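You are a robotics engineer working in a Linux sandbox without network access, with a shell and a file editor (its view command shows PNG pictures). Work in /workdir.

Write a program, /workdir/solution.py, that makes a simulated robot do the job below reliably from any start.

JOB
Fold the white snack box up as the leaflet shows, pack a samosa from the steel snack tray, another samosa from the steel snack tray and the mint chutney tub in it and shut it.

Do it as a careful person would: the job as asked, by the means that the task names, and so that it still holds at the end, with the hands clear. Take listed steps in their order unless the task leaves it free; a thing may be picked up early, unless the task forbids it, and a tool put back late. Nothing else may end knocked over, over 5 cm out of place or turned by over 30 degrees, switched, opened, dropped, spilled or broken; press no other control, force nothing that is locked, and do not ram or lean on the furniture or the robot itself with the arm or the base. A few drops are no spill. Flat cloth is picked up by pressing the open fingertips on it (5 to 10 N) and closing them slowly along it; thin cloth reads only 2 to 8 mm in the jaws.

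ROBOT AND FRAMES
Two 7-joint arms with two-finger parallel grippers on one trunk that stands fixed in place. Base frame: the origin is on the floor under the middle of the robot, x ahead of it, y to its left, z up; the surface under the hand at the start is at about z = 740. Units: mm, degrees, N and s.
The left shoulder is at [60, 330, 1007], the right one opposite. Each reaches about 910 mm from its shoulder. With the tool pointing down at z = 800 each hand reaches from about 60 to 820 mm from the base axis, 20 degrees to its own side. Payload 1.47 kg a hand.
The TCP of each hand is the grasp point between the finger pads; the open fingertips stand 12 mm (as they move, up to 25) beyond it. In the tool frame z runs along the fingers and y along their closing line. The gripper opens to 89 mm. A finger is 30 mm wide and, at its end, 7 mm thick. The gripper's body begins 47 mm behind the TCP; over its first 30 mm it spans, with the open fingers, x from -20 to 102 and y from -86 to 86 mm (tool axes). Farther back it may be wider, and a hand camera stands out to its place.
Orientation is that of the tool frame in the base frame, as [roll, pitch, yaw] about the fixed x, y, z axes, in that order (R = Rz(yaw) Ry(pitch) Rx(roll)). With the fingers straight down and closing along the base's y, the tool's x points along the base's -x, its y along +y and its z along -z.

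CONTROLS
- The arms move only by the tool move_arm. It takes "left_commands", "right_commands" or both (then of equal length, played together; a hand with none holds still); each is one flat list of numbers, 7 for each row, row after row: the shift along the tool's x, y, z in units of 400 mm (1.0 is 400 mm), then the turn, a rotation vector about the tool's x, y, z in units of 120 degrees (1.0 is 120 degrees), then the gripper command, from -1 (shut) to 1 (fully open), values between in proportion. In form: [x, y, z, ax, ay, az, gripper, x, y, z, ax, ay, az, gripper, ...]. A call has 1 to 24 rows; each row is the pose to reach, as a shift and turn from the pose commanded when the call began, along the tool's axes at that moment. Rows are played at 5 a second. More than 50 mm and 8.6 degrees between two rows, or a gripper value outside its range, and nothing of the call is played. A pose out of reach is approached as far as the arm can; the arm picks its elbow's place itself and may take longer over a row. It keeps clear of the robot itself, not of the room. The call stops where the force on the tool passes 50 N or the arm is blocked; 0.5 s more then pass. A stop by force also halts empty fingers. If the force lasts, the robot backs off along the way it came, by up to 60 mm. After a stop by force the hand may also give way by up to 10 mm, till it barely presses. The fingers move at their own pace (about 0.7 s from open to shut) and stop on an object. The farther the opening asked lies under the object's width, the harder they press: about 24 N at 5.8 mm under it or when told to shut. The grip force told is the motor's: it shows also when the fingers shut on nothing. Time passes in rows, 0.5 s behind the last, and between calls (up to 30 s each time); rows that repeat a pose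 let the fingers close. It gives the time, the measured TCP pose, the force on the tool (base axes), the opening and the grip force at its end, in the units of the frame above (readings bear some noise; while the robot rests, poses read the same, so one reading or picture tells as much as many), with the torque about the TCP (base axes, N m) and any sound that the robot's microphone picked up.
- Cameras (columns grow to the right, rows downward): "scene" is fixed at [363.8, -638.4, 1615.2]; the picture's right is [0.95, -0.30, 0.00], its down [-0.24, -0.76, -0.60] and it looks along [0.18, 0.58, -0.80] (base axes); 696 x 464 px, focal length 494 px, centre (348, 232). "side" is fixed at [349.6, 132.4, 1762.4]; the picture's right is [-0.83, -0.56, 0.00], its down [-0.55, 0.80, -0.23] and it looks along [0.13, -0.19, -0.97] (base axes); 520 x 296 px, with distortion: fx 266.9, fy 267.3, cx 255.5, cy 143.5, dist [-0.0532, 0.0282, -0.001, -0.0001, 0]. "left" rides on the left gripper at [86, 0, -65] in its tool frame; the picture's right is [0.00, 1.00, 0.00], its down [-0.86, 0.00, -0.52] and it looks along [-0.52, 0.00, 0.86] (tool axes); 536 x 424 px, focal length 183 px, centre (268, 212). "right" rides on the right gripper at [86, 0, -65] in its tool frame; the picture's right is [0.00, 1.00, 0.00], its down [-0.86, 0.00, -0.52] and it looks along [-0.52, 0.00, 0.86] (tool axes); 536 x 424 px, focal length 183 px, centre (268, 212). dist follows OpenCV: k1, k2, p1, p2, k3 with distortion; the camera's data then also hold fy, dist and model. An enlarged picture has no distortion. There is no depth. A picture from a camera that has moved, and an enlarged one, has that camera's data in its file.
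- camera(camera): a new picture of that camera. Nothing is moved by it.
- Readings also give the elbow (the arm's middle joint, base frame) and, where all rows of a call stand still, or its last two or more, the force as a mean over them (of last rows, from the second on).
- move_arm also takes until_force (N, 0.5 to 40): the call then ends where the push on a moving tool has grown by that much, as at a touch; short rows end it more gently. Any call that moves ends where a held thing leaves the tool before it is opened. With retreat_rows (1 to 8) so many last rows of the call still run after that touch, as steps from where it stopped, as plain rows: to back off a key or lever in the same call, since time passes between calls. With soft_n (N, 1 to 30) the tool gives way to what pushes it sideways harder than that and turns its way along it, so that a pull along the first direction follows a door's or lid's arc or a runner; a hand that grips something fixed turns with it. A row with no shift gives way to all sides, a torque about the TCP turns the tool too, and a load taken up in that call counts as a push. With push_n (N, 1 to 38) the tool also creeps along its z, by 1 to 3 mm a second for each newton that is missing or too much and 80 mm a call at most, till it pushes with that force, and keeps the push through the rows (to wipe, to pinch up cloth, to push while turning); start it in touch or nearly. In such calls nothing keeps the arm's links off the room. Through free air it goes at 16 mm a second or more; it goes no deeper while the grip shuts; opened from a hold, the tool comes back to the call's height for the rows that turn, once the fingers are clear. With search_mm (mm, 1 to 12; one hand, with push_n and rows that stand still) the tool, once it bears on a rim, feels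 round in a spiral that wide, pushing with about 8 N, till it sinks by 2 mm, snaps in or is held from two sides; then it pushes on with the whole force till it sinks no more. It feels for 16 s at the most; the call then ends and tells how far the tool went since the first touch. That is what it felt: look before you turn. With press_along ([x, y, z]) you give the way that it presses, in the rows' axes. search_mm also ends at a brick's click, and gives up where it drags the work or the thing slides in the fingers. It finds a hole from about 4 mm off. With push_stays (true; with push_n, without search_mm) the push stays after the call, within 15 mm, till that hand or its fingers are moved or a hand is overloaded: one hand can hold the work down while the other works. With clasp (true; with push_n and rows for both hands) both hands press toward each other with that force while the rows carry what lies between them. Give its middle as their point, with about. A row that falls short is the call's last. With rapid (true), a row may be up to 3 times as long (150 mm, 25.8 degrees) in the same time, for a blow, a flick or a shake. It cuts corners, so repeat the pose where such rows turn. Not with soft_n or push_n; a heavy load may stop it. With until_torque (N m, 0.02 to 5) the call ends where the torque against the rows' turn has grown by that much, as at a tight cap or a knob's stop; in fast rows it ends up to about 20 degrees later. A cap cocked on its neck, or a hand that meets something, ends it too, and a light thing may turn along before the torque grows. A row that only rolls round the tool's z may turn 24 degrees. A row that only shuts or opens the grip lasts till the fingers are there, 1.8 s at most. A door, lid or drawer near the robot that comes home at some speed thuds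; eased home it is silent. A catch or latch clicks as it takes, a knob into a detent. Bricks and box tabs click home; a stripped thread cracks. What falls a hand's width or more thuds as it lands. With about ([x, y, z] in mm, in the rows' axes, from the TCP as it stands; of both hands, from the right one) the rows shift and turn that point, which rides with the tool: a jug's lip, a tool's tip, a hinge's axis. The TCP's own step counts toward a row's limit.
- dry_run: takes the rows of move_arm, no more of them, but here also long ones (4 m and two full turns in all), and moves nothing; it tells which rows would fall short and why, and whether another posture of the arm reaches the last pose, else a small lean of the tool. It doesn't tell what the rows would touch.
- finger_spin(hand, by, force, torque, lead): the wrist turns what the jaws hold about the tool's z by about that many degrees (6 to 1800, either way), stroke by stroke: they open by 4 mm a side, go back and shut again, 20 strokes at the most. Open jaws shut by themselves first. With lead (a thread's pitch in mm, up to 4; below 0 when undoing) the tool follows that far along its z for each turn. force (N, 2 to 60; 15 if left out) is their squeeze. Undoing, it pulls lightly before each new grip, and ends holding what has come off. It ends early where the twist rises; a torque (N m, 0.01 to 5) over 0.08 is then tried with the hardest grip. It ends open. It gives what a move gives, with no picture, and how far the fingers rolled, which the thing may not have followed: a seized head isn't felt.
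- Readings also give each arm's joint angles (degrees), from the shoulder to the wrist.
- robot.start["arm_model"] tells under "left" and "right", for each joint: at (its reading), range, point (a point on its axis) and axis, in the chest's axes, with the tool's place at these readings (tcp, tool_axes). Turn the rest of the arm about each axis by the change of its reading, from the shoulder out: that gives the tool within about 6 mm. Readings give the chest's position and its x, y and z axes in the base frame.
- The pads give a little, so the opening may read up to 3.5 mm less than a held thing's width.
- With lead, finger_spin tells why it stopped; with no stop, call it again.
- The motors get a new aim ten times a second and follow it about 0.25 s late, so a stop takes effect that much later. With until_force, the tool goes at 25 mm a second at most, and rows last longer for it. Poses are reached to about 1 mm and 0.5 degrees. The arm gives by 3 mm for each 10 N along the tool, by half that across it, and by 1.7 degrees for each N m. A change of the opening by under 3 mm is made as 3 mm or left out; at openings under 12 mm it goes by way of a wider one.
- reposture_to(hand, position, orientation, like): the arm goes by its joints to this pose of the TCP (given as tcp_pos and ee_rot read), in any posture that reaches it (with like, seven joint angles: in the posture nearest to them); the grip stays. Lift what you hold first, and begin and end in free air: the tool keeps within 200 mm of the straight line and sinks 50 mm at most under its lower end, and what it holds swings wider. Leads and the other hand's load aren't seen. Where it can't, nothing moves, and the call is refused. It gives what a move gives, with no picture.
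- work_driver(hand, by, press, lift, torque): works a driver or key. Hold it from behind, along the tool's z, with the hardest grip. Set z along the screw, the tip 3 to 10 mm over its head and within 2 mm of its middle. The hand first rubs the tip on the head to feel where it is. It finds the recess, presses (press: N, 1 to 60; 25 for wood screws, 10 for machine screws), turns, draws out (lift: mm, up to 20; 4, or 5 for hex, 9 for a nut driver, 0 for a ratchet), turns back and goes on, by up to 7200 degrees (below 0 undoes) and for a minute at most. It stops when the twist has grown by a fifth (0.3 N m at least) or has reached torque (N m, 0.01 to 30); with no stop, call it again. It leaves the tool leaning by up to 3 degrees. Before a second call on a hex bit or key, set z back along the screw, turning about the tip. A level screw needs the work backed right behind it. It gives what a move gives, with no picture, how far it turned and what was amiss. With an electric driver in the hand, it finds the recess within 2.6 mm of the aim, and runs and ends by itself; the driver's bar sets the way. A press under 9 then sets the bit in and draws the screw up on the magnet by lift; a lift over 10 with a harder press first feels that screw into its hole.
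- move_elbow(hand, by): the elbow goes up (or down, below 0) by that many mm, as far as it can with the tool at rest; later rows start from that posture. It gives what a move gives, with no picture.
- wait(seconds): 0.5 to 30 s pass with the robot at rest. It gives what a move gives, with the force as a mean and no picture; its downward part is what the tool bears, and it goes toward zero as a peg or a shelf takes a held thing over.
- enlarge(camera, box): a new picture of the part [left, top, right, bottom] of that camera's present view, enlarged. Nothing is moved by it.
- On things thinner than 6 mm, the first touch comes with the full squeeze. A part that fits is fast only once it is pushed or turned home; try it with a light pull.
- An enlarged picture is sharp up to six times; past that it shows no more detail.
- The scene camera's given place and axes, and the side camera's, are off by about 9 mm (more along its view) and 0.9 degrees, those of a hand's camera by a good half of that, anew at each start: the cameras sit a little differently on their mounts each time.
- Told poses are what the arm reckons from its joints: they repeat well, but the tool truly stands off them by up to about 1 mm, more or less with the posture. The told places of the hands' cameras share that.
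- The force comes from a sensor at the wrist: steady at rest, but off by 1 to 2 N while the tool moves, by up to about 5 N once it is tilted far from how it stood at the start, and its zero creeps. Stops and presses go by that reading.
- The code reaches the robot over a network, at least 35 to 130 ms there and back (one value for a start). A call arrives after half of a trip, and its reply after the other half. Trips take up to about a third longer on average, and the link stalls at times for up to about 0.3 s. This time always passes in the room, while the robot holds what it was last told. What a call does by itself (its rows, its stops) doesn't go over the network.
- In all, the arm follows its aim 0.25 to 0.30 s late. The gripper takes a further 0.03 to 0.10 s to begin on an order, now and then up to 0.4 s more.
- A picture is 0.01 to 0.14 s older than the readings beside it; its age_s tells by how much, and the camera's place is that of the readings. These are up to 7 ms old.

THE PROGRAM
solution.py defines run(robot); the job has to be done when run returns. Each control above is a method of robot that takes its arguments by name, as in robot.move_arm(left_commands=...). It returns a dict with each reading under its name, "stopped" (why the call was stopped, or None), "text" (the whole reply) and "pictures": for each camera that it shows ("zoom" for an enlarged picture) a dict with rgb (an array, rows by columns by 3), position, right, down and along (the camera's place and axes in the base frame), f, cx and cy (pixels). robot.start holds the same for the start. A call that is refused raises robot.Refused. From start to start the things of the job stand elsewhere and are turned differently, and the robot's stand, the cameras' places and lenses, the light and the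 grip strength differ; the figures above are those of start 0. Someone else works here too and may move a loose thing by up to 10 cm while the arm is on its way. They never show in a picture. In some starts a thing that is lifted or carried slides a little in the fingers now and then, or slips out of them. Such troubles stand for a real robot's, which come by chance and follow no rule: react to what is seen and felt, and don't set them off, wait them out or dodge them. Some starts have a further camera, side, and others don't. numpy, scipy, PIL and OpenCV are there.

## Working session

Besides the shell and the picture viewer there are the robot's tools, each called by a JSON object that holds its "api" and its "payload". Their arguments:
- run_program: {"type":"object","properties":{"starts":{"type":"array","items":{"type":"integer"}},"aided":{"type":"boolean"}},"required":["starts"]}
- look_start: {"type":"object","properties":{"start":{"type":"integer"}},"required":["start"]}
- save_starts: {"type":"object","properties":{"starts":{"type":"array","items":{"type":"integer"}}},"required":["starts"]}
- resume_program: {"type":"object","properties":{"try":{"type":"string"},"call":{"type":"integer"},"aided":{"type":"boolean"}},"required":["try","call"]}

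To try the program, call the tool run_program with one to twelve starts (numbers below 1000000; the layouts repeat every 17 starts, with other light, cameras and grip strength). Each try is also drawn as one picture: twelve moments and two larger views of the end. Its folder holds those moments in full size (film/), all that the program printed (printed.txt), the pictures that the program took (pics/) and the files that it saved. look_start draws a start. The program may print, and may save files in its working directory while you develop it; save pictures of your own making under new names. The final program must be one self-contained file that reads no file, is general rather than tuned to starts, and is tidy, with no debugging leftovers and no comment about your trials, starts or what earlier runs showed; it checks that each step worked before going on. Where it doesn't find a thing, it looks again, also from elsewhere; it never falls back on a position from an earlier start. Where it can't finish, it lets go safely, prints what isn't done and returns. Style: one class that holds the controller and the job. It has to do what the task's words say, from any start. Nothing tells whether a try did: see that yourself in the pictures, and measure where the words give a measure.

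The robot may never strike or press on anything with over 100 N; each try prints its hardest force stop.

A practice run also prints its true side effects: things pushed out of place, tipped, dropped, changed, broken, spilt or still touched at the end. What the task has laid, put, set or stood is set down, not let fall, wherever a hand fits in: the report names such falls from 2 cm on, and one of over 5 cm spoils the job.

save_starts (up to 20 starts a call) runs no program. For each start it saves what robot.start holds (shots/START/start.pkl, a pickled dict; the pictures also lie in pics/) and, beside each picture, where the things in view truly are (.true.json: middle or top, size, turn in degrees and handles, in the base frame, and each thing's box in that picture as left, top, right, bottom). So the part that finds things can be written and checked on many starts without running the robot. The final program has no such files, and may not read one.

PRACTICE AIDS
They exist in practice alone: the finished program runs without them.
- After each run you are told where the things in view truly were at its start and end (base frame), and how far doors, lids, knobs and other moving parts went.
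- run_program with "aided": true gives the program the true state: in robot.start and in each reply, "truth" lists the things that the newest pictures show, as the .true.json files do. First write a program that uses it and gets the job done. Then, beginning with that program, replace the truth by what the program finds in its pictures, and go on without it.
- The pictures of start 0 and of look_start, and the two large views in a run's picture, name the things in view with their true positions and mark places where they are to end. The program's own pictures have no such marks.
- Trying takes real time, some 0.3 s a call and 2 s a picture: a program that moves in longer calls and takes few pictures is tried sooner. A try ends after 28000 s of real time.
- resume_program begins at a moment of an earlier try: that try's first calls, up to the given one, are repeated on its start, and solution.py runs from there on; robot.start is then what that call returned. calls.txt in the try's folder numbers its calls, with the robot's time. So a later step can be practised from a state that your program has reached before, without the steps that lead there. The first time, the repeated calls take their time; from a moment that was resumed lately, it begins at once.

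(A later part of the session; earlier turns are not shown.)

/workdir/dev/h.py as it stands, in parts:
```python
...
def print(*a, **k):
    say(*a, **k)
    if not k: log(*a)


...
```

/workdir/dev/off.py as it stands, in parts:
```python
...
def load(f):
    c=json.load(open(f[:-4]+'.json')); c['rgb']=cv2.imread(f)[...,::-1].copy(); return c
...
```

```bash
cd /workdir; cat src/p7.py src/end.py; cat dev/mk3.py dev/fk.py dev/ed.py dev/plan.py
```

```text
    # ------------------------------------------------------------------ packing

    def look_down(self, hand, spot):
        """A picture from over this spot of the counter."""
        out = unit((spot - self.shoulder[hand]) * (1, 1, 0))
        self.hover(hand, vec(*(spot - 50 * out)[:2], COUNTER + 190), height=190)
        return self.photograph(hand)

    def in_slot(self, snack, kind, slot):
        """Whether a snack lies in this place in the box, out of the way of the lid's wings and flap."""
        points = self.in_box(snack.points)
        return (snack.kind == kind and np.linalg.norm(self.in_box(snack.middle)[:2] - slot) < 22
                and abs(points[:, 0]).max() < 86 and points[:, 1].min() > -58 and points[:, 1].max() < 70)

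    def grasp(self, hand, snack, others):
        """The best pose for the open hand round a snack, with its width between the pads and the hand's nod."""
        choices = []
        for closing in snack.closings:
            across, camera = way(closing), closing - 90 * self.handedness
            extent = (snack.points - snack.middle) @ across
            width, middle = np.ptp(extent), snack.middle + across * (extent.max() + extent.min()) / 2
            opening = min(width + 15, 89)
            fingers = np.array([middle + across * side * (opening / 2 + back) + way(camera) * along
                                for side in (-1, 1) for back in (0, 8) for along in (-15, 0, 15)])
            to_walls = abs(np.max(abs(self.in_box(fingers)[:, :2]) - (96, 78), axis=1)) - 3
            to_others = [np.linalg.norm(other.points[::5, None] - fingers, axis=2).min() for other in others]
            room = min(snack.to_rim(fingers).min() + 3, to_walls.min(), *to_others, 6)
            for nod in range(0, -36, -7):
                axes = self.tool_axes(camera, nod)
                position = middle + UP * (9 - 15 * sin(nod)) - axes[:, 2] * tip_length(width)
                twist = abs(self.twist(hand, position, axes)[0])
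                if 205 < np.hypot(*(position - 247 * axes[:, 2] - self.shoulder[hand])[:2]) < 698 and twist < 155:
                    turning = Rotation.from_matrix(self.aim[hand][1].T @ axes).magnitude()
                    choices.append((room + nod / 7 - twist / 90 - turning, (position, axes, opening), width, nod))
                    break
        if not choices:
            raise Trouble(f'the {snack.kind} is out of reach')
        return max(choices, key=lambda choice: choice[0])[1:]

    def reach_for(self, hand, kind, filled):
        """Find a loose snack of this kind and bring the open hand over it, looking again till it stays put."""
        def loose(view, near):
            snacks = self.snacks_in(view)
            fitting = [s for s in snacks if s.kind == kind and not any(self.in_slot(s, *slot) for slot in filled)]
            snack = min(fitting, key=lambda s: np.linalg.norm(s.middle - near), default=None)
            return snack, [other for other in snacks if other is not snack]

        box = self.place(0, 0, 0)
        for spot in [self.supply, (self.supply + box) / 2, box] + [self.supply + 150 * way(angle) for angle in (0, 180, 90, -90)]:
            snack, others = loose(self.look_down(hand, spot), self.shoulder[hand])
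            for lift in (75, 75, 140, 75, 140) if snack else ():
                (position, axes, opening), _, _ = self.grasp(hand, snack, others)
                self.move(hand, self.route(hand, (position + lift * UP, axes, opening), 125) + [(None, None, None)])
                seen = loose(self.photograph(hand), snack.middle)
                if seen[0]:
                    snack, others = seen
                    choice = self.grasp(hand, snack, others)
                    if np.linalg.norm(choice[0][0] - position) < 6 and np.trace(axes.T @ choice[0][1]) > 2.97:
                        return choice
        raise Trouble(f'no {kind} was found')

    def gripping(self, hand):
        return self.reading[f'{hand}_grip_force'] > 1

    def pick(self, hand, pose, width, soft):
        """Go down round a snack and close on it; on a soft one in small steps, so that it is held without being dented."""
        self.move(hand, [(pose[0] + 35 * UP, *pose[1:])], 15)
        self.move(hand, [pose], 5, until_force=4)
        if self.aim[hand][0][2] - pose[0][2] < 5:
            self.carrying = hand
            for opening in np.arange(width + 5, width - 10, -0.5) if soft else [width - 7]:
                self.move(hand, [(None, None, opening + 4)] * 2)
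                self.move(hand, [(None, None, opening)] * 3)
                if self.reading[f'{hand}_grip_force'] > 3:
                    return True
        self.carrying = None
        self.move(hand, [(None, None, pose[2])] * 2)
        return False

    def set_down(self, hand, lowest):
        """Lower what the hand holds till it touches, at most to this height of the TCP, and let go."""
        for _ in range(3):
            self.move(hand, [(vec(*self.aim[hand][0][:2], lowest), None, None)], 4, until_force=2)
            if self.aim[hand][0][2] < lowest + 16:
                break
        self.move(hand, [(None, None, self.reading[f'{hand}_grip_width'] + 11)] * 2)
        self.carrying = None

    def carry(self, hand, slot, width, nod):
        """Take the snack in the hand to its slot, round the open lid if that is in between."""
        def over(x, y, z):
            return *self.between((x, y, z), 180, width, max(nod, -21))[:2], self.aim[hand][2]

        x, y, _ = self.in_box(self.aim[hand][0])
        detour = [(215, max(y, 360))] * bool(y > 80 and x < 150) + [(215, 14)] * bool(y > 80)
        self.move(hand, [(self.aim[hand][0] + 30 * UP, None, None)], 8)
        for spot in detour + [slot]:
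            if not self.gripping(hand) or self.move(hand, self.route(hand, over(*spot, 82), 100), 25):
                return
        if not self.still_there(hand):
            self.move(hand, [over(0, 0, 180)], 25)
            if not self.locate(self.photograph(hand)):
                raise Trouble('the box was lost from sight')
            self.move(hand, self.route(hand, over(*slot, 82), 100), 25)
        if self.gripping(hand):
            self.set_down(hand, over(*slot, 3 - 15 * sin(max(nod, -21)))[0][2])

    def pack(self):
        """Put the snacks in their slots one by one; what has slipped or lies askew is found and taken again."""
        hand = self.hands['front']
        self.park(other_hand(hand))
        for _ in range(12):
            view = self.look_down(hand, self.place(0, 0, 0))
            if not self.locate(view):
                raise Trouble('the box was lost from sight')
            snacks = self.snacks_in(view)
            filled = [slot for slot in SLOTS if any(self.in_slot(snack, *slot) for snack in snacks)]
            if len(filled) == len(SLOTS):
                return
            kind, slot = next(slot for slot in SLOTS if slot not in filled)
            pose, width, nod = self.reach_for(hand, kind, filled)
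            if self.pick(hand, pose, width, soft=kind == 'samosa'):
                self.carry(hand, slot, width, nod)
                self.carrying = None
        raise Trouble('the snacks would not stay in their places')

    # ------------------------------------------------------------------ the job

    def withdraw(self):
        """Set down what is carried, and take both hands up and off the box; together, if one is in the other's way."""
        if self.carrying:
            self.sync(self.carrying)
            self.set_down(self.carrying, COUNTER + 24)
        for hand in sorted(HANDS, key=lambda hand: bool(self.holding) and hand == self.holding.hand):
            self.sync(hand)
            self.move(hand, [(self.aim[hand][0] + 3 * UP, None, max(self.aim[hand][2], 30))] * 2)
            try:
                self.rise(hand, 190)
            except Trouble:
                self.play({either: self.way_up(either, self.aim[either][0][2] - COUNTER + 150) for either in HANDS})
            if self.holding and hand != self.holding.hand:
                self.park(hand)
        self.holding = None

    def do(self, stage):
        """Do a stage; after a mishap, look afresh and go on from what is seen."""
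        work = {
            'sides': lambda: [self.fold(f'{side} side') for side in ('near', 'far')],
            'back ears': lambda: [self.turn_ear(side, 'back') for side in ('far', 'near')],
            'front ears': lambda: [self.turn_ear(side, 'front') for side in ('far', 'near')],
            'front wall': self.fold_front, 'back wall': self.raise_back, 'packing': self.pack, 'lid': self.shut,
        }.get(stage, lambda: self.fold(stage))
        for tries_left in (2, 1, 0):
            try:
                self.get_ready(stage)
                work()
                return
            except Trouble as trouble:
                if not tries_left:
                    raise
                print(f'{stage}: {trouble}; trying again')
                self.withdraw()

    def run(self):
        left = list(NEEDS)
        try:
            self.survey()
            while left:
                self.do(left[0])
                left.pop(0)
            print('The box is folded, packed and shut.')
        except (Trouble, self.robot.Refused) as trouble:
            print(f'Stopped: {trouble}. Not done: {", ".join(left)}.')
        try:
            self.withdraw()
        except (Trouble, self.robot.Refused) as trouble:
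            print(f'The hands could not be taken clear: {trouble}.')


def run(robot):
    Packer(robot).run()
"""python3 dev/mk3.py [cheat] [stop=STAGE] [from=TRY:STAGE] [extra=file]"""
import sys,glob,pickle,zlib,base64,re,ast,numpy as np
src=''.join(open(f).read() for f in sorted(glob.glob('/workdir/src/p[1-9].py')))+open('/workdir/dev/h.py').read()
for a in sys.argv[1:]:
    k,_,v=a.partition('=')
    if k=='cheat': src+='\nCHEAT=True\n'
    if k=='stop': src+=f'\nSTOP={v.replace("_"," ")!r}\n'
    if k=='extra': src+='\n'+open('/workdir/dev/'+v).read()
    if k=='from':
        t,st,*at=v.split(':'); d=f'/workdir/runs/{t}'
        ck=pickle.load(open(f'{d}/ck_{st}.pkl','rb'))
        for key in list(ck):
            if key in('do','survey'): del ck[key]
        ck['reading']={k:v for k,v in ck['reading'].items() if k not in('pictures','truth')}
        for key in('to_edge','to_things','to_tray'): ck[key]=ck[key].round(1).astype(np.float32)
        st=st.replace('_',' '); n=int(re.search(f'== {st} call (\\d+)',open(d+'/log.txt').read()).group(1))
        st=(at or [st])[0].replace('_',' '); src+=f'\nCHECKPOINT=({st!r},{n},{base64.b64encode(zlib.compress(pickle.dumps(ck))).decode()!r})\n'
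        print('resume',t,'call',n)
ast.parse(src); open('/workdir/solution.py','w').write(src)
import json,numpy as np
from scipy.spatial.transform import Rotation as R
M=json.load(open('/workdir/dev/arm.json'))
def fk(h,q):
    m=M[h]; P=np.array(m['point']+[m['tcp']],float); A=np.array(m['axis'],float); T=np.array(m['tool_axes'],float)
    for i in range(7):
        r=R.from_rotvec(A[i]/np.linalg.norm(A[i])*np.radians(q[i]-m['at'][i]))
        P[i+1:]=P[i]+r.apply(P[i+1:]-P[i]); A[i+1:]=r.apply(A[i+1:]) if i<6 else A[i+1:]; T=r.apply(T)
    return P+(0,0,1007),A,T
if __name__=='__main__':
    np.set_printoptions(precision=2,suppress=True)
    for h,q in (('left',[63.7,47.2,-12.9,83.0,12.3,51.1,145.1]),('right',[-9.1,23.2,20.7,118.4,-16.8,28.8,14.2])):
        P,A,T=fk(h,q); print(h); print(np.hstack([P[:7].round(),A])); print(P[7].round())
def sub(f,a,b):
    f='/workdir/'+f; s=open(f).read(); assert s.count(a)==1,(f,a,s.count(a)); open(f,'w').write(s.replace(a,b))
def between(f,a,z,b):
    f='/workdir/'+f; s=open(f).read(); assert s.count(a)==1,(f,a,s.count(a)); i=s.index(a); j=s.index(z,i+len(a)) if z else len(s); open(f,'w').write(s[:i]+b+s[j:])
import sys,glob,pickle,numpy as np,time
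src=''.join(open(f).read() for f in sorted(glob.glob('/workdir/src/p[1-9].py')))
exec(src)
np.set_printoptions(precision=0,suppress=True,linewidth=200)
cks={}
for f in sorted(glob.glob('/workdir/runs/09[2345]_*/ck_sides.pkl')):
    n=int(f.split('start')[1].split('/')[0])
    if f.startswith('/workdir/runs/095_start141'): continue
    cks[n%17]=f
class Sim(Packer):
    def __init__(s,ck,pose,rng):
        vars(s).update(ck); s.state=s.state.copy(); s.state[POSE]=pose; s.rng=rng; s.n=0; s.worst=99; s.edge=99; s.ev=[]; s.arms_met=False
    def inspect(s,*a): pass
    def park(s,*a): pass
    def hover(s,*a): pass
    def travel(s,*a): pass
    def move(s,*a,**k): pass
    def press(s,*a,**k): pass
    def tare(s,*a): pass
    def rise(s,*a): pass
    def felt(s,h): return vec(0,0,50)
    def set_upright(s): s.state[TIP]=0,30
    def go(s,shift,track=True):
        here=s.state[POSE].copy(); P=here+np.linspace(0,1,8)[:,None]*shift
        if track: s.worst=min(s.worst,s.room(s.to_things,P,NEEDS[s.stage].card).min()-min(0,s.room(s.to_things,P[:1],NEEDS[s.stage].card).min()))
        s.edge=min(s.edge,s.room(s.to_edge,P,NEEDS[s.stage].card).min())
        s.state[POSE]=P[-1]; s.n+=1
    def drag(s,goal,alone=False):
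        shift=goal-s.state[POSE]; shift=shift*min(1,130/np.linalg.norm(shift*(1,1,3)))
        s.go(shift*s.rng.uniform(.8,1.1,3)+s.rng.normal(0,1,3)*(2,2,.7)); s.ev.append('a' if alone else 'd')
    def pull(s,goal): s.go(goal-s.state[POSE]); s.ev.append('p')
    def hold_tray(s,h): s.ev.append('T')
def one(layout,pose,rng):
    b=Sim(pickle.load(open(cks[layout],'rb')),pose,rng); res='ok'; low=99
    for st in NEEDS:
        b.stage=st
        for k in range(3):
            try: b.get_ready(st); break
            except Trouble as t: err=str(t); b.holding=None
        else: res=f'FAIL {st}: {err}'; break
        low=min(low,b.margin(b.state[None,POSE],st)[0])
        if st=='front wall': b.state[FRONT]=90,89,91
        if st=='back wall': b.state[CREASE['back wall']]=32
    return res,b,low
if __name__=='__main__':
    flip=int(sys.argv[1]); rng=np.random.default_rng(int(sys.argv[2])); N=int(sys.argv[3])
    for i in range(N):
        while True:
            L=int(rng.integers(17)); pose=vec(rng.uniform(380,600),rng.uniform(-260,-20),180*(1-flip)+rng.uniform(-40,40))
            b=Sim(pickle.load(open(cks[L],'rb')),pose,rng); c=NEEDS['sides'].card
            tr=b.room(b.to_tray,pose[None],c)[0]; th=b.room(np.where(b.to_tray<b.to_things+12,99,b.to_things),pose[None],c)[0]
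            if tr>-35 and th>5 and b.room(b.to_edge,pose[None],c)[0]>-10: break
        t=time.time(); res,b,low=one(L,pose,rng)
        print(L,pose,'tray %.0f'%tr,res,''.join(b.ev),'worst %.0f edge %.0f low %.0f'%(b.worst,b.edge,low),b.state[POSE],'%.0fs'%(time.time()-t),flush=True)
```

```bash
cd /workdir; cat src/p3.py src/p4.py
```

```text
    # ------------------------------------------------------------------ seeing the box

    def prepare(self, hand, picture):
        """A hand camera's picture with the maps that the searches use."""
        rgb = picture['rgb'].astype(np.float32)
        log = np.log(cv2.GaussianBlur(rgb, (0, 0), 0.6) + 12)
        grey = rgb.mean(axis=2)
        black = (grey < 0.3 * np.percentile(grey, 80)).astype(np.uint8)
        hidden = cv2.dilate(cv2.morphologyEx(black, cv2.MORPH_OPEN, np.ones((6, 6))), np.ones((7, 7)))
        view = SimpleNamespace(
            hand=hand, rgb=rgb, log=log, warmth=log[..., 0] - log[..., 2], f=picture['f'],
            centre=vec(picture['cx'], picture['cy']) - 0.5, position=np.array(picture['position'], float),
            axes=np.array([picture['right'], picture['down'], picture['along']], float).T)
        hidden[:3], hidden[int(view.centre[1] + 0.8 * view.f):], hidden[:, :3], hidden[:, -3:] = 1, 1, 1, 1
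        rays = unit(np.dstack([*((np.indices(grey.shape)[::-1].T - view.centre) / view.f).T, np.ones(grey.shape)])) @ view.axes.T
        other, axes = self.measured(other_hand(hand))
        balls = [(other - back * axes[:, 2], 56) for back in range(85, 250, 40)]
        if self.carrying == hand:
            balls.append((self.measured(hand)[0], 38))
        for centre, radius in balls:
            hidden[rays @ (centre - view.position) > np.sqrt(np.sum((centre - view.position) ** 2) - radius ** 2)] = 1
        view.clear = (1 - hidden).astype(np.float32)
        return view

    def photograph(self, hand):
        reply = self.note(self.robot.camera(camera=hand))
        return self.prepare(hand, reply['pictures'][hand])

    def eye(self, view, state=None):
        """The camera's place and axes, corrected for its mounting error."""
        state = self.state if state is None else state
        shift, spin = state[MOUNT[view.hand]].reshape(2, 3)
        position = view.position + view.axes @ shift + vec(*state[OFFSET[view.hand]], 0)
        return position, view.axes @ Rotation.from_rotvec(spin, degrees=True).as_matrix()

    def project(self, view, points, state=None):
        position, axes = self.eye(view, state)
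        p = (points - position) @ axes
        return np.where(p[..., 2:] > 20, p[..., :2] / np.maximum(p[..., 2:], 20) * view.f + view.centre, -50)

    def frame(self, state=None):
        """The box frame's origin and axes. It is left-handed where the lid lies to the left."""
        x, y, yaw = (self.state if state is None else state)[POSE]
        return vec(x, y, COUNTER), np.column_stack([way(yaw) * self.handedness, way(yaw + 90), UP])

    def placed(self, state):
        """Each panel's rotation and shift from the flat blank to the base frame."""
        origin, axes = self.frame(state)
        rotations, shifts = folded(state)
        return axes @ rotations, origin + shifts @ axes.T

    def edges_in(self, view, state):
        """The edge samples that this view should show: as a dark cut face, as an outline or as the ridge of a fold."""
        rotations, shifts = self.placed(state)
        own = rotations[EDGES.panel]
        points = np.einsum('nij,nj->ni', own, EDGES.point) + shifts[EDGES.panel]
        normals, faces = np.einsum('nij,nj->ni', own, EDGES.normal), own[:, :, 2]
        eye = self.eye(view, state)[0]
        rays, ranges = unit(points - eye), np.linalg.norm(points - eye, axis=1)
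        width, facing = -2 * np.sum(normals * rays, axis=1) * view.f / ranges, np.sign(np.sum(faces * rays, axis=1))
        across = unit(np.cross(np.cross(normals, faces), rays))
        across *= np.sign(np.sum(across * normals, axis=1))[:, None]
        fold = state[EDGES.crease] * ~EDGES.cut
        dark, ridge = EDGES.cut & (width > 1.1), (fold > 30) & (facing > 0)
        offset = normals * np.tan(np.radians(fold.clip(0, 100) / 2))[:, None] - faces * (facing * ~dark)[:, None]
        points = points + offset
        ranges = np.linalg.norm(points - eye, axis=1)

        def first_card(targets):
            lines = np.einsum('pji,nj->pni', rotations, unit(targets - eye))
            starts = np.einsum('pji,pj->pi', rotations, eye - shifts)[:, None]
            reach = (1 - starts[..., 2]) / (lines[..., 2] + 1e-9)
            hit = (panel_at(starts + reach[..., None] * lines) == np.arange(len(NAMES))[:, None]) & (reach > 0)
            return np.where(hit, reach, np.inf).min(axis=0)

        aside = across * (1.5 + 2 * ranges / view.f)[:, None]
        ahead, beyond, within = first_card(points), first_card(points + aside), first_card(points - aside)
        uv = self.project(view, points, state)
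        shown = (dark | ridge | EDGES.cut & (beyond > ranges + 12)) & (np.minimum(ahead, beyond) > ranges - 0.8 - 4 * ridge)
        shown &= (pixels(view.clear, uv) > 0.99) & (within > ranges - 15)
        return SimpleNamespace(
            panel=EDGES.panel[shown], flat=(EDGES.point + np.einsum('nji,nj->ni', own, offset))[shown], point=points[shown],
            across=across[shown], uv=uv[shown], normal=unit(self.project(view, points + across, state)[shown] - uv[shown]),
            dark=dark[shown], width=width[shown], scale=np.maximum(view.f / ranges[shown], 1),
            outline=(np.isinf(beyond) & np.isfinite(within))[shown])

    @staticmethod
    def response(view, edges, offsets):
        """How much the picture looks like each edge, at these offsets (pixels) along its normal."""
        along = edges.normal[:, None, ::-1] * (1, -1)

        def profile(shift):
            uv = edges.uv[:, None] + edges.normal[:, None] * (offsets * edges.scale[:, None] + shift[:, None])[..., None]
            return np.mean([pixels(view.log, uv + along * k) for k in (-1.5, 0, 1.5)], axis=0)

        span = np.where(edges.dark, edges.width / 2 + 1.2, 0.9)
        before, middle, after = profile(-span), profile(0 * span), profile(span)
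        valley = np.minimum(before, after)[..., 2] - middle[..., 2] + 0.2 * (before + after - 2 * middle)[..., 2]
        step = after - before
        step = np.hypot(step.mean(axis=2), step[..., 0] - step[..., 2])
        return np.where(edges.dark[:, None], valley / 0.2, step / 0.08)

    def search(self, view, span, spin, step):
        """Put the box where its outline best parts white card from the warmer counter; gives that share."""
        edges = self.edges_in(view, self.state)
        keep = np.flatnonzero(edges.outline)
        if len(keep) < 12:
            return 0
        keep = keep[::len(keep) // 150 + 1]
        origin = self.frame()[0]
        probes = np.array([edges.point[keep] + edges.across[keep] * step * k for k in (0.8, -0.8)]) - origin
        warmth = cv2.GaussianBlur(view.warmth, (0, 0), 0.5 + step / 6)
        grid = np.arange(-span, span + 1e-6, step)
        shifts = np.array([(x, y, 0) for x in grid for y in grid])
        best = (-1, None)
        for angle in np.arange(-spin, spin + 1e-6, step * 0.4):
            uv = self.project(view, origin + (probes @ turn(UP, angle).T)[:, None] + shifts[None, :, None])
            outside, inside = pixels(warmth, uv)
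            scores = np.mean(np.tanh((outside - inside) / 0.06) * pixels(view.clear, uv).min(axis=0), axis=1)
            best = max(best, (scores.max(), (*shifts[scores.argmax(), :2], angle)))
        self.state[POSE] += best[1]
        return best[0]

    def search_crease(self, view, name):
        """Set a crease to the angle at which the edges that swing with it show best; gives how well they show."""
        _, hinge, away, _ = PANELS[name]
        family = [name]
        for other in NAMES:
            family += [other] * (PANELS[other][0] in family)
        lowest, highest = -48 if name.endswith(' ear') else 0, 60 if name.endswith((' wall', 'floor')) else 120
        angles = np.append(np.arange(lowest, highest + 1, 3), self.angle(name))
        state, scores = self.state.copy(), []
        for angle in angles:
            state[CREASE[name]] = angle
            edges = self.edges_in(view, state)
            swinging = np.isin(edges.panel, [NAMES.index(other) for other in family])
            swinging &= (edges.flat - vec(*hinge, 0)) @ way(away) > 8
            strength = np.tanh(self.response(view, edges, vec(-1, 0, 1)).max(axis=1).clip(0) ** 2)
            scores.append(np.sum(strength[swinging] - 0.3) - 0.1 * min(abs(angle - self.angle(name)), 20))
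        self.state[CREASE[name]] = angles[int(np.argmax(scores))]
        return max(scores)

    def fit(self, views, slack, radii=(5, 2.5, 1.5)):
        """Fit the state to the edges in the views; slack says how far each entry may be off. Gives the share of edges found."""
        free, prior = np.flatnonzero(slack), self.state.copy()
        for radius in radii:
            offsets, matches, expected = np.arange(-radius, radius + 0.1, 0.25), [], 0
            for view in views:
                edges = self.edges_in(view, self.state)
                response = self.response(view, edges, offsets)
                peak = np.argmax(response * np.exp(-0.3 * (offsets / radius) ** 2), axis=1)
                found = (response[np.arange(len(peak)), peak] > 0.6) & (peak > 0) & (peak < len(offsets) - 1)
                seen = edges.uv + edges.normal * (offsets[peak] * edges.scale)[:, None]
                gauge = edges.normal / edges.scale[:, None]
                matches.append((view, edges.panel[found], edges.flat[found], gauge[found], seen[found]))
                expected += len(peak)

            def misses(values):
                state = prior.copy()
                state[free] = values
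                rotations, shifts = self.placed(state)
                out = []
                for view, panel, flat, gauge, seen in matches:
                    points = np.einsum('nij,nj->ni', rotations[panel], flat) + shifts[panel]
                    out.append(np.sum((self.project(view, points, state) - seen) * gauge, axis=1) / (0.3 * radius + 0.3))
                return np.concatenate(out + [(values - prior[free]) / slack[free]])

            result = least_squares(misses, self.state[free], loss='cauchy', x_scale=slack[free], max_nfev=12)
            self.state[free] = result.x
        return np.sum(abs(result.fun[:-len(free)]) < 1.3) / max(expected, 40)

    def locate(self, view, creases=()):
        """Take the box's pose and the angles of these creases from a picture. Gives the share of edges found, or 0."""
        slack = np.zeros(STATE_SIZE)
        slack[POSE] = 6, 6, 2
        slack[[i for i in CREASE.values() if abs(self.state[i]) > 3]] = 1.5
        slack[FRONT] *= self.angle('front wall') < 80
        slack[[CREASE[name] for name in creases]] = 5
        before, fits = self.state.copy(), []
        for searches in ([None], [(20, 11.2, 4)] * 2, [(120, 48, 8), (20, 11.2, 4)]):
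            self.state = before.copy()
            for search in searches:
                if search:
                    self.search(view, *search)
                self.fit([view], slack)
                for name in creases:
                    self.search_crease(view, name)
            fits.append((self.fit([view], slack), self.state))
            if fits[-1][0] > 0.8:
                break
        share, state = max(fits, key=lambda fit: fit[0])
        self.state = state if share > 0.62 else before
        return share * (share > 0.62)

    def still_there(self, hand):
        """Whether a picture from where the hand is shows the box about where it was last seen."""
        known = self.state.copy()
        in_place = self.locate(self.photograph(hand)) and np.linalg.norm((self.state - known)[POSE] * (1, 1, 2)) < 15
        self.state = known
        return in_place

    def angle(self, name):
        return self.state[CREASE[name]]

    def hover(self, hand, spot, camera=None, height=125):
        """Bring the open hand to this spot, its camera as near to that heading (box frame) as the wrist allows."""
        spot = self.within_reach(hand, spot, least=230)
        out = heading(spot - self.shoulder[hand])
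        twist = 0 if camera is None else np.clip(wrap(heading(self.direction(camera)) - out), -150, 150)
        self.settle(hand, self.route(hand, (spot, self.tool_axes(out + twist), 89), height))

    def inspect(self, hand, y, *creases):
        """Look at the box from above this place on its middle line, and from higher up if that fails."""
        camera = -90 if hand == self.hands['front'] else 90
        for x, z in ((0, 150), (40, 230)):
            self.hover(hand, self.place(x, y, z + 40 * (self.angle('back wall') > 10)), camera)
            view = self.photograph(hand)
            if self.locate(view, creases):
                break
        else:
            raise Trouble('the box was lost from sight')
        if self.holding and np.linalg.norm(self.in_box(self.measured(self.holding.hand)[0]) - self.holding.at) > 18:
            raise Trouble('the box has moved under the hand that holds it')
        return view

    # ------------------------------------------------------------------ seeing the counter and the snacks

    def overview(self, aside):
        """Pictures from high over the counter, each camera looking straight down."""
        for hand, y in zip(HANDS, (200, -250)):
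            self.rise(hand, 200)
            self.move(hand, [(vec(400, self.aim[hand][0][1], 1070), None, 89)])
            self.reposture(hand, vec(400, y + aside, 1060), self.tool_axes(0, -31))
        return [self.photograph(hand) for hand in HANDS]

    def spot_blank(self, view):
        """Search a whole picture for the flat blank."""
        self.state[POSE] = *(view.position[:2] + (-25, 50)), 180
        found = self.search(view, 220, 180, 11) > 0.42
        self.search(view, 12, 4.8, 4)
        return found

    def survey(self):
        """Find the blank, learn from it how the hand cameras sit, map the counter and find the snacks."""
        for aside in (0, 0, -120, 120):
            self.state[:] = 0
            views = self.overview(aside)
            if not any(self.spot_blank(view) for view in reversed(views)):
                continue
            spots = sorted((self.place(0, y, 190) for y in (-120, 180)), key=lambda spot: -spot[1])
            spots = {hand: self.within_reach(hand, spot, least=230) for hand, spot in zip(HANDS, spots)}
            for twists in ((0, 0), (45, 90, 90), (0, -90, -90)):
                self.play({hand: [(spot, self.tool_axes(heading(spot - self.shoulder[hand]) + twist), 89) for twist in twists]
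                           for hand, spot in spots.items()})
                views += [self.photograph(hand) for hand in HANDS]
            slack = np.zeros(STATE_SIZE)
            slack[POSE] = 20, 20, 5
            for hand in HANDS:
                slack[MOUNT[hand]], slack[OFFSET[hand]] = (5, 5, 8, 0.6, 0.6, 0.6), 1.5
            if self.fit(views, slack, (12, 8, 5, 2.5, 1.5)) < 0.75:
                continue
            self.state[OFFSET['left'] + OFFSET['right']] = 0
            self.map_counter(views)
            snacks = max((self.snacks_in(view) for view in views), key=len)
            if snacks:
                self.supply = np.mean([snack.middle for snack in snacks], axis=0)
                self.map_tray()
                self.handedness = 1 if self.supply[1] > self.place(0, 70, 0)[1] else -1
                self.hands['front'], self.hands['lid'] = HANDS[::self.handedness]
                return
        raise Trouble('the flat box and the snacks were not found')

    def from_above(self, view, points):
        """The picture's log colours at these points, and which of the points it shows from steeply above."""
        uv = self.project(view, points)
        steep = unit(self.eye(view)[0] - points)[..., 2] > 0.45
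        return pixels(view.log, uv), (pixels(view.clear, uv) > 0.99) & steep

    def hues(self, view, colour):
        """Warmth and greenness of log colours, with the white card as zero."""
        colour = colour - self.tint[view.hand][0]
        return colour @ (1, 0, -1), colour @ (-0.5, 1, -0.5)

    def like_counter(self, view, colour):
        (warmth, green), (usual_warmth, usual_green) = (self.hues(view, c) for c in (colour, self.tint[view.hand][1]))
        return (warmth > 0.55 * usual_warmth) & (warmth < 2.6 * usual_warmth) & (abs(green - usual_green) < 0.07)

    def map_counter(self, views):
        """Map how far each spot of the counter is from its edge, and from the things that stand on it."""
        card = panel_at(self.in_box(MAP)) >= 0
        inside = signed_distance(card) * MAP_CELL
        seen = [self.from_above(view, MAP) for view in views]
        for hand in HANDS:
            own = [look for view, look in zip(views, seen) if view.hand == hand]
            self.tint[hand] = [np.median(np.concatenate([colour[shown & zone] for colour, shown in own]), axis=0)
                               for zone in (inside > 12, (inside < -10) & (inside > -60))]
        votes = sum(shown & self.like_counter(view, colour) & (colour[..., 1] > self.tint[view.hand][1][1] - 0.9)
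                    for view, (colour, shown) in zip(views, seen))
        looks = sum(shown for _, shown in seen)
        bare = ndimage.binary_opening(votes > 0.4 * looks, iterations=2)
        labels = ndimage.label(bare | (inside > -9))[0]
        bare &= labels == np.median(labels[card])

        def hulls(*masks):
            filled = np.zeros(card.shape, np.uint8)
            for mask in masks:
                cv2.fillConvexPoly(filled, cv2.convexHull(np.argwhere(mask)[:, ::-1].astype(np.int32)), 1)
            return filled > 0

        self.to_edge = signed_distance(hulls(bare)) * MAP_CELL
        covered = (self.to_edge > 10) & (looks > 0) & ~bare & (inside < -4.5)
        labels, count = ndimage.label(ndimage.binary_opening(covered, iterations=2))
        self.to_things = signed_distance(~hulls(*(labels == i + 1 for i in range(count)))) * MAP_CELL

    def map_tray(self):
        """Take the thing that the snacks lie on for the tray: a rectangle, whose corner may stand on the blank."""
        labels = ndimage.label(self.to_things < 0)[0]
        label = labels.flat[np.argmin(np.linalg.norm(MAP - self.supply, axis=2) + 1e4 * (labels == 0))]
        middle, sides, angle = cv2.minAreaRect(MAP[labels == label][:, :2].astype(np.float32))
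        middle = vec(*middle, COUNTER)
        self.tray = middle, angle + 90 * np.argmin(sides), min(sides)
        beyond = abs((MAP - middle) @ np.column_stack([way(angle), way(angle + 90)])) - np.divide(sides, 2) + 15
        self.to_tray = np.linalg.norm(beyond.clip(0), axis=2) + beyond.max(axis=2).clip(None, 0) - 15
        self.to_things = np.minimum(self.to_things, self.to_tray)

    @staticmethod
    def samosas(grid, cell, golden):
        """The triangles in a mask of the golden cells of a grid; two that touch are parted at their neck."""
        cores = ndimage.distance_transform_edt(golden) * cell > 10
        labels, count = ndimage.label(ndimage.binary_dilation(cores, iterations=2))
        away, nearest = ndimage.distance_transform_edt(~cores, return_indices=True)
        labels = labels[tuple(nearest)] * (golden & (away * cell < 20))
        found = []
        for points in (grid[labels == i + 1] for i in range(count)):
            middle = points.mean(axis=0)
            reaches = ((points - middle) @ ROUND.T).max(axis=0)
            apex = np.degrees(np.angle(reaches @ (ROUND @ (1, 1j, 0)) ** 3)) / 3
            if 1200 < len(points) * cell ** 2 < 3200 and reaches.max() < 48:
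                found.append(SimpleNamespace(kind='samosa', middle=middle, points=points, closings=apex + vec(0, 120, 240)))
        return found

    @staticmethod
    def tubs(grid, cell, green):
        """The round labels in a grid's greenness, which glare may wash out."""
        found = []
        for level in (0.14, 0.1, 0.07, 0.05):
            mask = (green > level).astype(np.uint8)
            for operation, width in ((cv2.MORPH_CLOSE, 4), (cv2.MORPH_OPEN, 3)):
                disc = cv2.getStructuringElement(cv2.MORPH_ELLIPSE, (2 * int(width / cell / 2) + 1,) * 2)
                mask = cv2.morphologyEx(mask, operation, disc)
            for hull in map(cv2.convexHull, cv2.findContours(mask, cv2.RETR_EXTERNAL, cv2.CHAIN_APPROX_SIMPLE)[0]):
                moments = cv2.moments(hull)
                if 17 < np.sqrt(moments['m00'] / np.pi) * cell < 23:
                    centre = vec(moments['m10'], moments['m01']) / moments['m00']
                    middle = grid[0, 0] + vec(*centre[::-1], 0) * cell
                    is_round = moments['m00'] > 0.8 * np.pi * np.sum((hull - centre) ** 2, axis=2).max()
                    if is_round and all(np.linalg.norm(tub.middle - middle) > 25 for tub in found):
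                        found.append(SimpleNamespace(
                            kind='chutney tub', middle=middle, points=middle + 25.5 * ROUND, closings=range(0, 360, 15)))
        return found

    def snacks_in(self, view):
        """The samosas and tubs in a picture, with their outlines on the counter and the distance to the tray's rim."""
        eye = self.eye(view)[0]
        cell = (eye[2] - COUNTER) / 230
        steps = np.arange(-280, 281) * cell
        grid = np.dstack(np.meshgrid(eye[0] + steps, eye[1] + steps, COUNTER, indexing='ij'))

        def hues_at(height):
            uv = self.project(view, grid + UP * height)
            framed = np.all((uv > 0) & (uv < view.log.shape[1::-1]), axis=2)
            return [hue * framed for hue in self.hues(view, pixels(view.log, uv))]

        warmth, green = hues_at(27)
        snacks = self.samosas(grid, cell, np.minimum(hues_at(7)[0], hues_at(21)[0]) > 0.45)
        snacks += self.tubs(grid, cell, green * (warmth < 0.35))
        snacks = [snack for snack in snacks if self.mapped(self.to_edge, snack.middle) > 0]
        colour, shown = self.from_above(view, grid + UP * 12)
        bare = ndimage.binary_opening(self.like_counter(view, colour) & shown, iterations=3)
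        to_rim = abs(signed_distance(bare) * cell + 5) - 5
        for snack in snacks:
            snack.to_rim = lambda points: pixels(to_rim.astype(np.float32), (points[:, 1::-1] - grid[0, 0, 1::-1]) / cell)
        return snacks

    @staticmethod
    def mapped(field, points):
        return pixels(field.astype(np.float32), (points[..., 1::-1] - MAP[0, 0, 1::-1]) / MAP_CELL)
```

```bash
cd /workdir; cat dev/h.py; ls runs | tail -30; cat dev/arm.json | python3 -c "import json,sys; d=json.load(sys.stdin); print(d['left'])"; cat runs/100_start205/printed.txt; sed -n 1,110p runs/100_start205/calls.txt | cut -c1-220
```

```text
# ---------------------------------------------------------------- development harness
import pickle, sys, base64, zlib, traceback
np.set_printoptions(precision=1, suppress=True, linewidth=200)
CHEAT = False
STOP = None
CHECKPOINT = None
VERBOSE = ()
SHORT = {n: {'lid': 'lid', 'flap': 'flap', 'wall top': 'top', 'inner wall': 'inn', 'front wall': 'front', 'back wall': 'back'}.get(n) or ''.join(w[0] for w in n.split()).upper() for n in NAMES}

LOG = open('log.txt', 'w')
say = print
def log(*a): say(*a, file=LOG, flush=True)
def print(*a, **k):
    say(*a, **k)
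    if not k: log(*a)


class Spy:
    def __init__(s, robot):
        s.r, s.start, s.Refused, s.n, s.truth, s.things, s.pics = robot, robot.start, robot.Refused, 0, {}, [], 0
        s.take(robot.start); s.log = open('trace.txt', 'w'); s.owner = None; s.joints = []

    def take(s, r):
        if r.get('truth'):
            s.things = r['truth']
        for t in r.get('truth') or []:
            s.truth[t['name'].replace('white snack box ', '')] = t

    def __getattr__(s, name):
        def call(**k):
            s.n += 1
            r = getattr(s.r, name)(**k); s.take(r)
            chain = '>'.join(f.name for f in traceback.extract_stack()[:-1] if f.name in dir(Packer) and f.name not in ('run', 'do', 'play', 'move'))
            b = s.owner
            line = f'{s.n} {r.get("time", 0):.0f}s {chain} {name}'
            if 'left_tcp_pos' in r and name != 'camera' and b is not None:
                for h in HANDS:
                    if h + '_commands' in k or k.get('hand') == h or name == 'wait' or np.linalg.norm(r[h + '_force']) > 6:
                        R = Rotation.from_euler('xyz', r[h + '_ee_rot'], degrees=True).as_matrix()
                        line += f' | {h[0]} {b.in_box(np.array(r[h + "_tcp_pos"]) + R[:, 2] * tip_length(r[h + "_grip_width"]))} F{np.array(r[h + "_force"]) @ b.frame()[1]} w{r[h + "_grip_width"]:.1f}/{r[h + "_grip_force"]:.0f} j{np.array(r[h + "_joint angles"])[[2, 6]].round()}'
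                line += ' ' + b.told()
            odd = [l for l in r['text'].splitlines() if not re.match(r'time|left_|right_|chest|stops so far|(left|right) joints allow|stopped in|truth', l)] if name != 'camera' else []
            if 'left_tcp_pos' in r and b is not None:
                s.joints.append((s.n, chain, r['left_joint angles'], r['right_joint angles'], odd, b.state[POSE].copy(), r['left_grip_width'], r['right_grip_width']))
                pickle.dump(s.joints, open('joints.pkl', 'wb'))
            for l in odd:
                if 'leant' in l: say('LEAN', s.n, chain, l)
            line += ''.join(' !! ' + l[:200] for l in odd) + (' STOP ' + r['stopped'] if r.get('stopped') else '')
            print(line, file=s.log, flush=True)
            return r
        return call


class Dev(Packer):
    def true_state(s):
        T = s.robot.truth
        if 'white snack box' not in T: return None
        st = s.state.copy(); b = T['white snack box']
        st[POSE] = *b['centre'][:2], st[2] + wrap(b['yaw'] - st[2])
        for n in NAMES[1:]:
            a, c = ('right', 'left') if s.handedness > 0 else ('left', 'right')
            k = n.replace('near', a).replace('far', c).replace('flap', 'lid flap').replace('wing', 'lid wing')
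            if k in T: st[CREASE[n]] = T[k]['now']
        tilt = b.get('tilt') or 0
        if tilt > 6:
            st[CREASE['floor']] = tilt; st[CREASE['back wall']] -= tilt
            st[:2] -= way(st[2] + 90)[:2] * 79.6 * (1 - cos(tilt))
        else:
            st[CREASE['floor']] = 0
        return st

    def told(s):
        t = s.true_state()
        return '' if t is None else '|| ' + ' '.join(f'{SHORT[n]}:{t[CREASE[n]]:.0f}' for n in NAMES if abs(t[CREASE[n]]) > .9) + ' @%.0f,%.0f,%.0f' % tuple(t[POSE])

    def photograph(s, hand):
        reply = s.note(s.robot.camera(camera=hand))
        v = s.prepare(hand, reply['pictures'][hand])
        s.robot.pics += 1; v.number = s.robot.n
        pickle.dump(dict(hand=hand, picture=reply['pictures'][hand], tcp=s.measured(hand), tcps={h: s.measured(h) for h in HANDS}, state=s.state.copy(), truth=s.true_state(), things=s.robot.things,
                         handedness=s.handedness, carrying=s.carrying, tint=s.tint), open(f'v{s.robot.n:04d}.pkl', 'wb'))
        return v

    def locate(s, view, creases=()):
        ok = super().locate(view, creases); t = s.true_state()
        d = pickle.load(open(f'v{view.number:04d}.pkl', 'rb')); d['creases'] = creases; d['result'] = s.state.copy(); pickle.dump(d, open(f'v{view.number:04d}.pkl', 'wb'))
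        if t is None:
            log(f'  #{view.number} {s.reading["time"]:.0f}s', ok, s.state[POSE], *[f'{SHORT[n]}:{s.angle(n):.0f}' for n in creases]); return ok
        e = s.state - t
        log(f'  #{view.number} {s.reading["time"]:.0f}s', f'{ok:.2f}' if ok else 'FAILED', e[POSE], *[f'{SHORT[n]}:{t[CREASE[n]]:.0f}({e[CREASE[n]]:+.0f})' for n in NAMES if n in creases or abs(e[CREASE[n]]) > 4])
        if CHEAT:
            if not ok or abs(e[POSE]).max() > 2.5: s.state[POSE] = t[POSE]
            s.state[3:] = t[3:]
            return True
        return ok

    def better_pose(s, stage):
        g = super().better_pose(stage)
        if g is not None: log('  move by', g - s.state[POSE], np.array([s.margin(g[None], n)[0] for n in NEEDS]).round())
        return g

    def do(s, stage):
        keep = {k: v for k, v in vars(s).items() if k not in ('robot', 'do', 'survey')}
        pickle.dump(keep, open(f'ck_{stage.replace(" ", "_")}.pkl', 'wb'))
        log(f'== {stage} call {s.robot.n} t {s.reading["time"]:.0f}', s.told())
        if stage == STOP: raise SystemExit
        super().do(stage)

    def run(s):
        super().run()
        print('END', s.reading['time'], s.told())


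def run(robot):
    spy = Spy(robot)
    if CHECKPOINT:
        stage, n, blob = CHECKPOINT
        b = Dev.__new__(Dev); vars(b).update(pickle.loads(zlib.decompress(base64.b64decode(blob)))); b.robot = spy; spy.n = n; b.arms_met = getattr(b, 'arms_met', False)
        b.survey = lambda: None
        do = b.do; order = list(NEEDS)
        b.do = lambda st: do(st) if order.index(st) >= order.index(stage) else None
    else:
        b = Dev(spy)
    spy.owner = b
    try:
        b.run()
    except SystemExit:
        pass
097_start167
098_start170
098_start172
098_start173
098_start174
098_start178
098_start180
098_start183
098_start185
099_start174
100_start204
100_start205
100_start206
100_start207
100_start208
100_start209
100_start210
100_start211
100_start212
100_start213
101_start205
102_start205
103_start171
103_start175
103_start177
103_start181
103_start182
103_start184
103_start186
103_start188
{'at': [30.84, -21.34, -18.43, 128.63, -6.97, 71.78, -164.22], 'range': [[-175.0, 175.0], [-116.0, 118.0], [-175.0, 175.0], [-3.0, 181.0], [-175.0, 175.0], [-95.0, 178.0], [-175.0, 175.0]], 'point': [[60.0, 330.0, 0.0], [60.0, 330.0, 0.0], [-31.6, 384.7, 272.9], [16.8, 375.1, 291.0], [355.6, 289.2, 257.4], [355.6, 289.2, 257.4], [428.8, 268.5, 160.4]], 'axis': [[0.0, 0.0, -1.0], [0.5126, 0.8586, 0.0], [0.3125, -0.1865, -0.9314], [0.2335, 0.9655, -0.115], [-0.9144, 0.2583, 0.3118], [0.272, 0.9623, 0.0004], [-0.001, -0.0001, 1.0]], 'slides': [False, False, False, False, False, False, False], 'tcp': [429.0, 268.5, 10.6], 'tool_axes': [[-1.0, 0.0001, -0.001], [0.0001, 1.0, 0.0001], [0.001, 0.0001, -1.0]]}
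sides: stopped in row 17 (right hand): the arm was blocked; the commanded pose is now the measured one; trying again
The box is folded, packed and shut.
1 1.2 s move_arm
2 2.2 s move_arm
3 6.6 s reposture_to
4 7.8 s move_arm
5 9.4 s move_arm
6 13.5 s reposture_to
7 13.5 s camera
8 13.7 s camera
9 18.5 s move_arm
10 18.5 s camera
11 18.6 s camera
12 21.9 s move_arm
13 21.9 s camera
14 22.0 s camera
15 27.2 s move_arm
16 27.2 s camera
17 27.3 s camera
18 32.3 s move_arm
19 36.3 s move_arm
20 40.3 s move_arm
21 40.3 s camera
22 46.2 s move_arm
23 50.6 s move_arm
24 52.4 s move_arm
25 54.0 s move_arm
26 55.6 s move_arm
27 56.4 s move_arm
28 58.0 s move_arm
29 61.8 s move_arm
30 65.6 s move_arm
31 65.7 s camera
32 71.7 s move_arm
33 76.1 s move_arm
34 77.9 s move_arm
35 79.5 s move_arm
36 81.1 s move_arm
37 81.9 s move_arm
38 83.7 s move_arm
39 84.5 s move_arm
40 88.3 s move_arm
41 92.1 s move_arm
42 92.1 s camera
43 96.2 s move_arm
44 99.2 s move_arm
45 101.3 s move_arm
46 103.5 s move_arm
47 106.2 s move_arm
48 106.2 s camera
49 111.8 s move_arm
50 113.5 s move_arm
51 115.6 s move_arm
52 119.4 s move_arm
53 121.8 s move_arm
54 123.0 s move_arm
55 124.0 s move_arm
56 125.2 s move_arm
57 129.8 s move_arm
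58 133.6 s move_arm
59 137.1 s wait
60 137.9 s move_arm
61 140.0 s wait
62 142.0 s wait
63 145.0 s move_arm
64 148.8 s move_arm
65 148.8 s camera
66 152.0 s move_arm
67 152.3 s camera
68 157.9 s move_arm
69 158.9 s move_arm
70 160.5 s move_arm
71 164.3 s move_arm
72 165.3 s move_arm
73 166.9 s move_arm
74 168.9 s move_arm
75 170.9 s move_arm
76 170.9 s camera
77 175.0 s move_arm
78 178.0 s move_arm
79 180.2 s move_arm
80 183.0 s move_arm
81 185.6 s move_arm
82 185.7 s camera
83 191.0 s move_arm
84 193.0 s move_arm
85 194.5 s wait
86 195.7 s move_arm
87 199.5 s move_arm
88 199.6 s camera
89 202.6 s move_arm
90 202.7 s camera
91 208.2 s move_arm
92 209.8 s move_arm
93 211.8 s move_arm
94 215.6 s move_arm
95 218.0 s move_arm
96 219.4 s move_arm
97 220.4 s move_arm
98 222.0 s move_arm
99 222.9 s move_arm
100 224.7 s move_arm
101 226.7 s move_arm
102 230.7 s move_arm
103 233.0 s move_arm
104 234.2 s move_arm
105 235.3 s move_arm
106 236.1 s move_arm
107 237.2 s move_arm
108 241.8 s move_arm
109 245.5 s move_arm
110 249.0 s wait
```

```bash
cd /workdir; head -40 runs/103_start171/log.txt | cut -c1-260; sed -n 1,50p runs/103_start171/calls.txt | cut -c1-220
```

```text
== sides call 17 t 28 ||  @440,-240,180
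  #21 41s 1.00 [ 0.   0.1 -0.3]
  move by [0. 0. 8.] [ 18.  18.   0.  -8.  83. -51. -51. -51. -19.  46.]
sides: stopped in row 4 (right hand): the force on the tool passed its limit at 50 N (the readings are from after the stop); the commanded pose is now the measured one; trying again
  #32 68s 1.00 [-0.2  0.  -0.5]
  move by [0. 0. 8.] [ 19.  19.   1.  -9.  83. -52. -52. -52. -19.  43.]
  #42 93s 1.00 [ 0.2  0.8 -0.6]
  move by [-8.  8.  0.] [ 10.  10.   6. -15.  91. -42. -42. -42. -11.  50.]
  #53 120s 0.99 [-0.   0.7 -0.3]
  #59 134s 0.99 [ 0.5 -0.1 -0.4] NS:0(+0) NBE:0(+0) NFE:0(+0)
  #74 174s 0.97 [-0.9  0.1 -0.4] NS:89(-0) NBE:-18(-0) NFE:-18(+1)
  #76 177s 0.99 [-0.6 -0.1 -0.4] FS:0(-0) FBE:0(+0) FFE:0(+0)
  #106 242s 0.90 [ 0.1 -0.  -0.4] FS:90(+0) FBE:-17(-0) FFE:-17(+1)
== back ears call 106 t 242 || NS:89 NBE:-18 NFE:-18 FS:90 FBE:-17 FFE:-17 @435,-237,187
  #108 245s 0.92 [ 0.1 -0.1 -0.5] FBE:-17(-0)
  #116 265s 0.93 [-0.6  0.  -0.4] FBE:90(+1)
  #118 268s 0.91 [-0.6  0.5 -0.4] NBE:-18(-0)
  #126 287s 0.87 [ 0.1  0.6 -0.5] NBE:90(+0)
== front ears call 126 t 287 || NS:89 NBE:90 NFE:-18 FS:91 FBE:90 FFE:-17 @435,-237,187
  #131 295s 0.92 [-0.   1.1 -0.3]
  #137 307s 0.95 [ 0.   1.2 -0.2] FFE:-17(-0)
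  #145 327s 0.91 [ 0.3  0.8 -0.3] FFE:89(+1)
  #147 330s 0.92 [-0.   1.1 -0.3] NFE:-18(+0)
  #155 349s 0.86 [ 0.4  0.9 -0.3] NFE:88(+1)
== front wall call 155 t 349 || NS:90 NBE:90 NFE:88 FS:91 FBE:90 FFE:89 @433,-234,187
  #160 356s 0.90 [ 0.   1.2 -0.3]
  move by [  8.   0. -24.] [  5.   9. -50.  13.  15. -27. -27. -27. -24.  63.]
  #171 385s 0.93 [ 0.5  0.4 -0.4]
  #177 398s 0.87 [ 0.2  1.  -0.5]
  #193 441s 0.89 [-0.1 -1.9 -0.5] front:41(-1) top:6(-4) inn:42(+6)
== back wall call 212 t 476 || front:90 top:90 inn:90 NS:90 NBE:89 NFE:90 FS:91 FBE:89 FFE:90 @443,-236,168
  #217 486s 0.95 [ 0.3  0.6 -0.6]
  #222 497s 0.85 [ 0.2  0.6 -0.7]
  #236 533s 0.95 [ 0.4 -0.6 -0.4] back:32(-0)
== flap call 236 t 533 || front:90 top:88 inn:91 back:32 flap:1 NS:90 NBE:90 NFE:90 FS:91 FBE:90 FFE:90 @442,-235,168
  #239 537s 0.92 [ 0.3 -0.9 -0.5]
  move by [24. 80.  4.] [-51. -51. -54. -51.  35.  16.  16.  15.  23.  35.]
  #248 557s 0.90 [ 1.7 -0.6  0.2]
  #254 569s 0.96 [1.1 0.7 0.3] F:28(-0)
  #256 572s 0.95 [1.1 0.7 0.3] flap:1(-1)
1 1.2 s move_arm
2 2.5 s move_arm
3 6.9 s reposture_to
4 8.1 s move_arm
5 9.5 s move_arm
6 13.7 s reposture_to
7 13.7 s camera
8 13.8 s camera
9 18.8 s move_arm
10 18.9 s camera
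11 19.0 s camera
12 22.2 s move_arm
13 22.3 s camera
14 22.4 s camera
15 27.7 s move_arm
16 27.7 s camera
17 27.8 s camera
18 32.9 s move_arm
19 36.9 s move_arm
20 40.9 s move_arm
21 41.0 s camera
22 47.2 s move_arm
23 51.6 s move_arm
24 53.4 s move_arm
25 54.6 s move_arm
26 55.6 s move_arm
27 57.3 s move_arm
28 58.3 s move_arm
29 59.9 s move_arm
30 63.8 s move_arm
31 67.6 s move_arm
32 67.7 s camera
33 73.7 s move_arm
34 78.1 s move_arm
35 80.0 s move_arm
36 81.6 s move_arm
37 83.2 s move_arm
38 84.1 s move_arm
39 85.7 s move_arm
40 89.5 s move_arm
41 93.4 s move_arm
42 93.4 s camera
43 99.5 s move_arm
44 104.0 s move_arm
45 105.8 s move_arm
46 107.4 s move_arm
47 109.1 s move_arm
48 109.9 s move_arm
49 111.5 s move_arm
50 112.4 s move_arm
```

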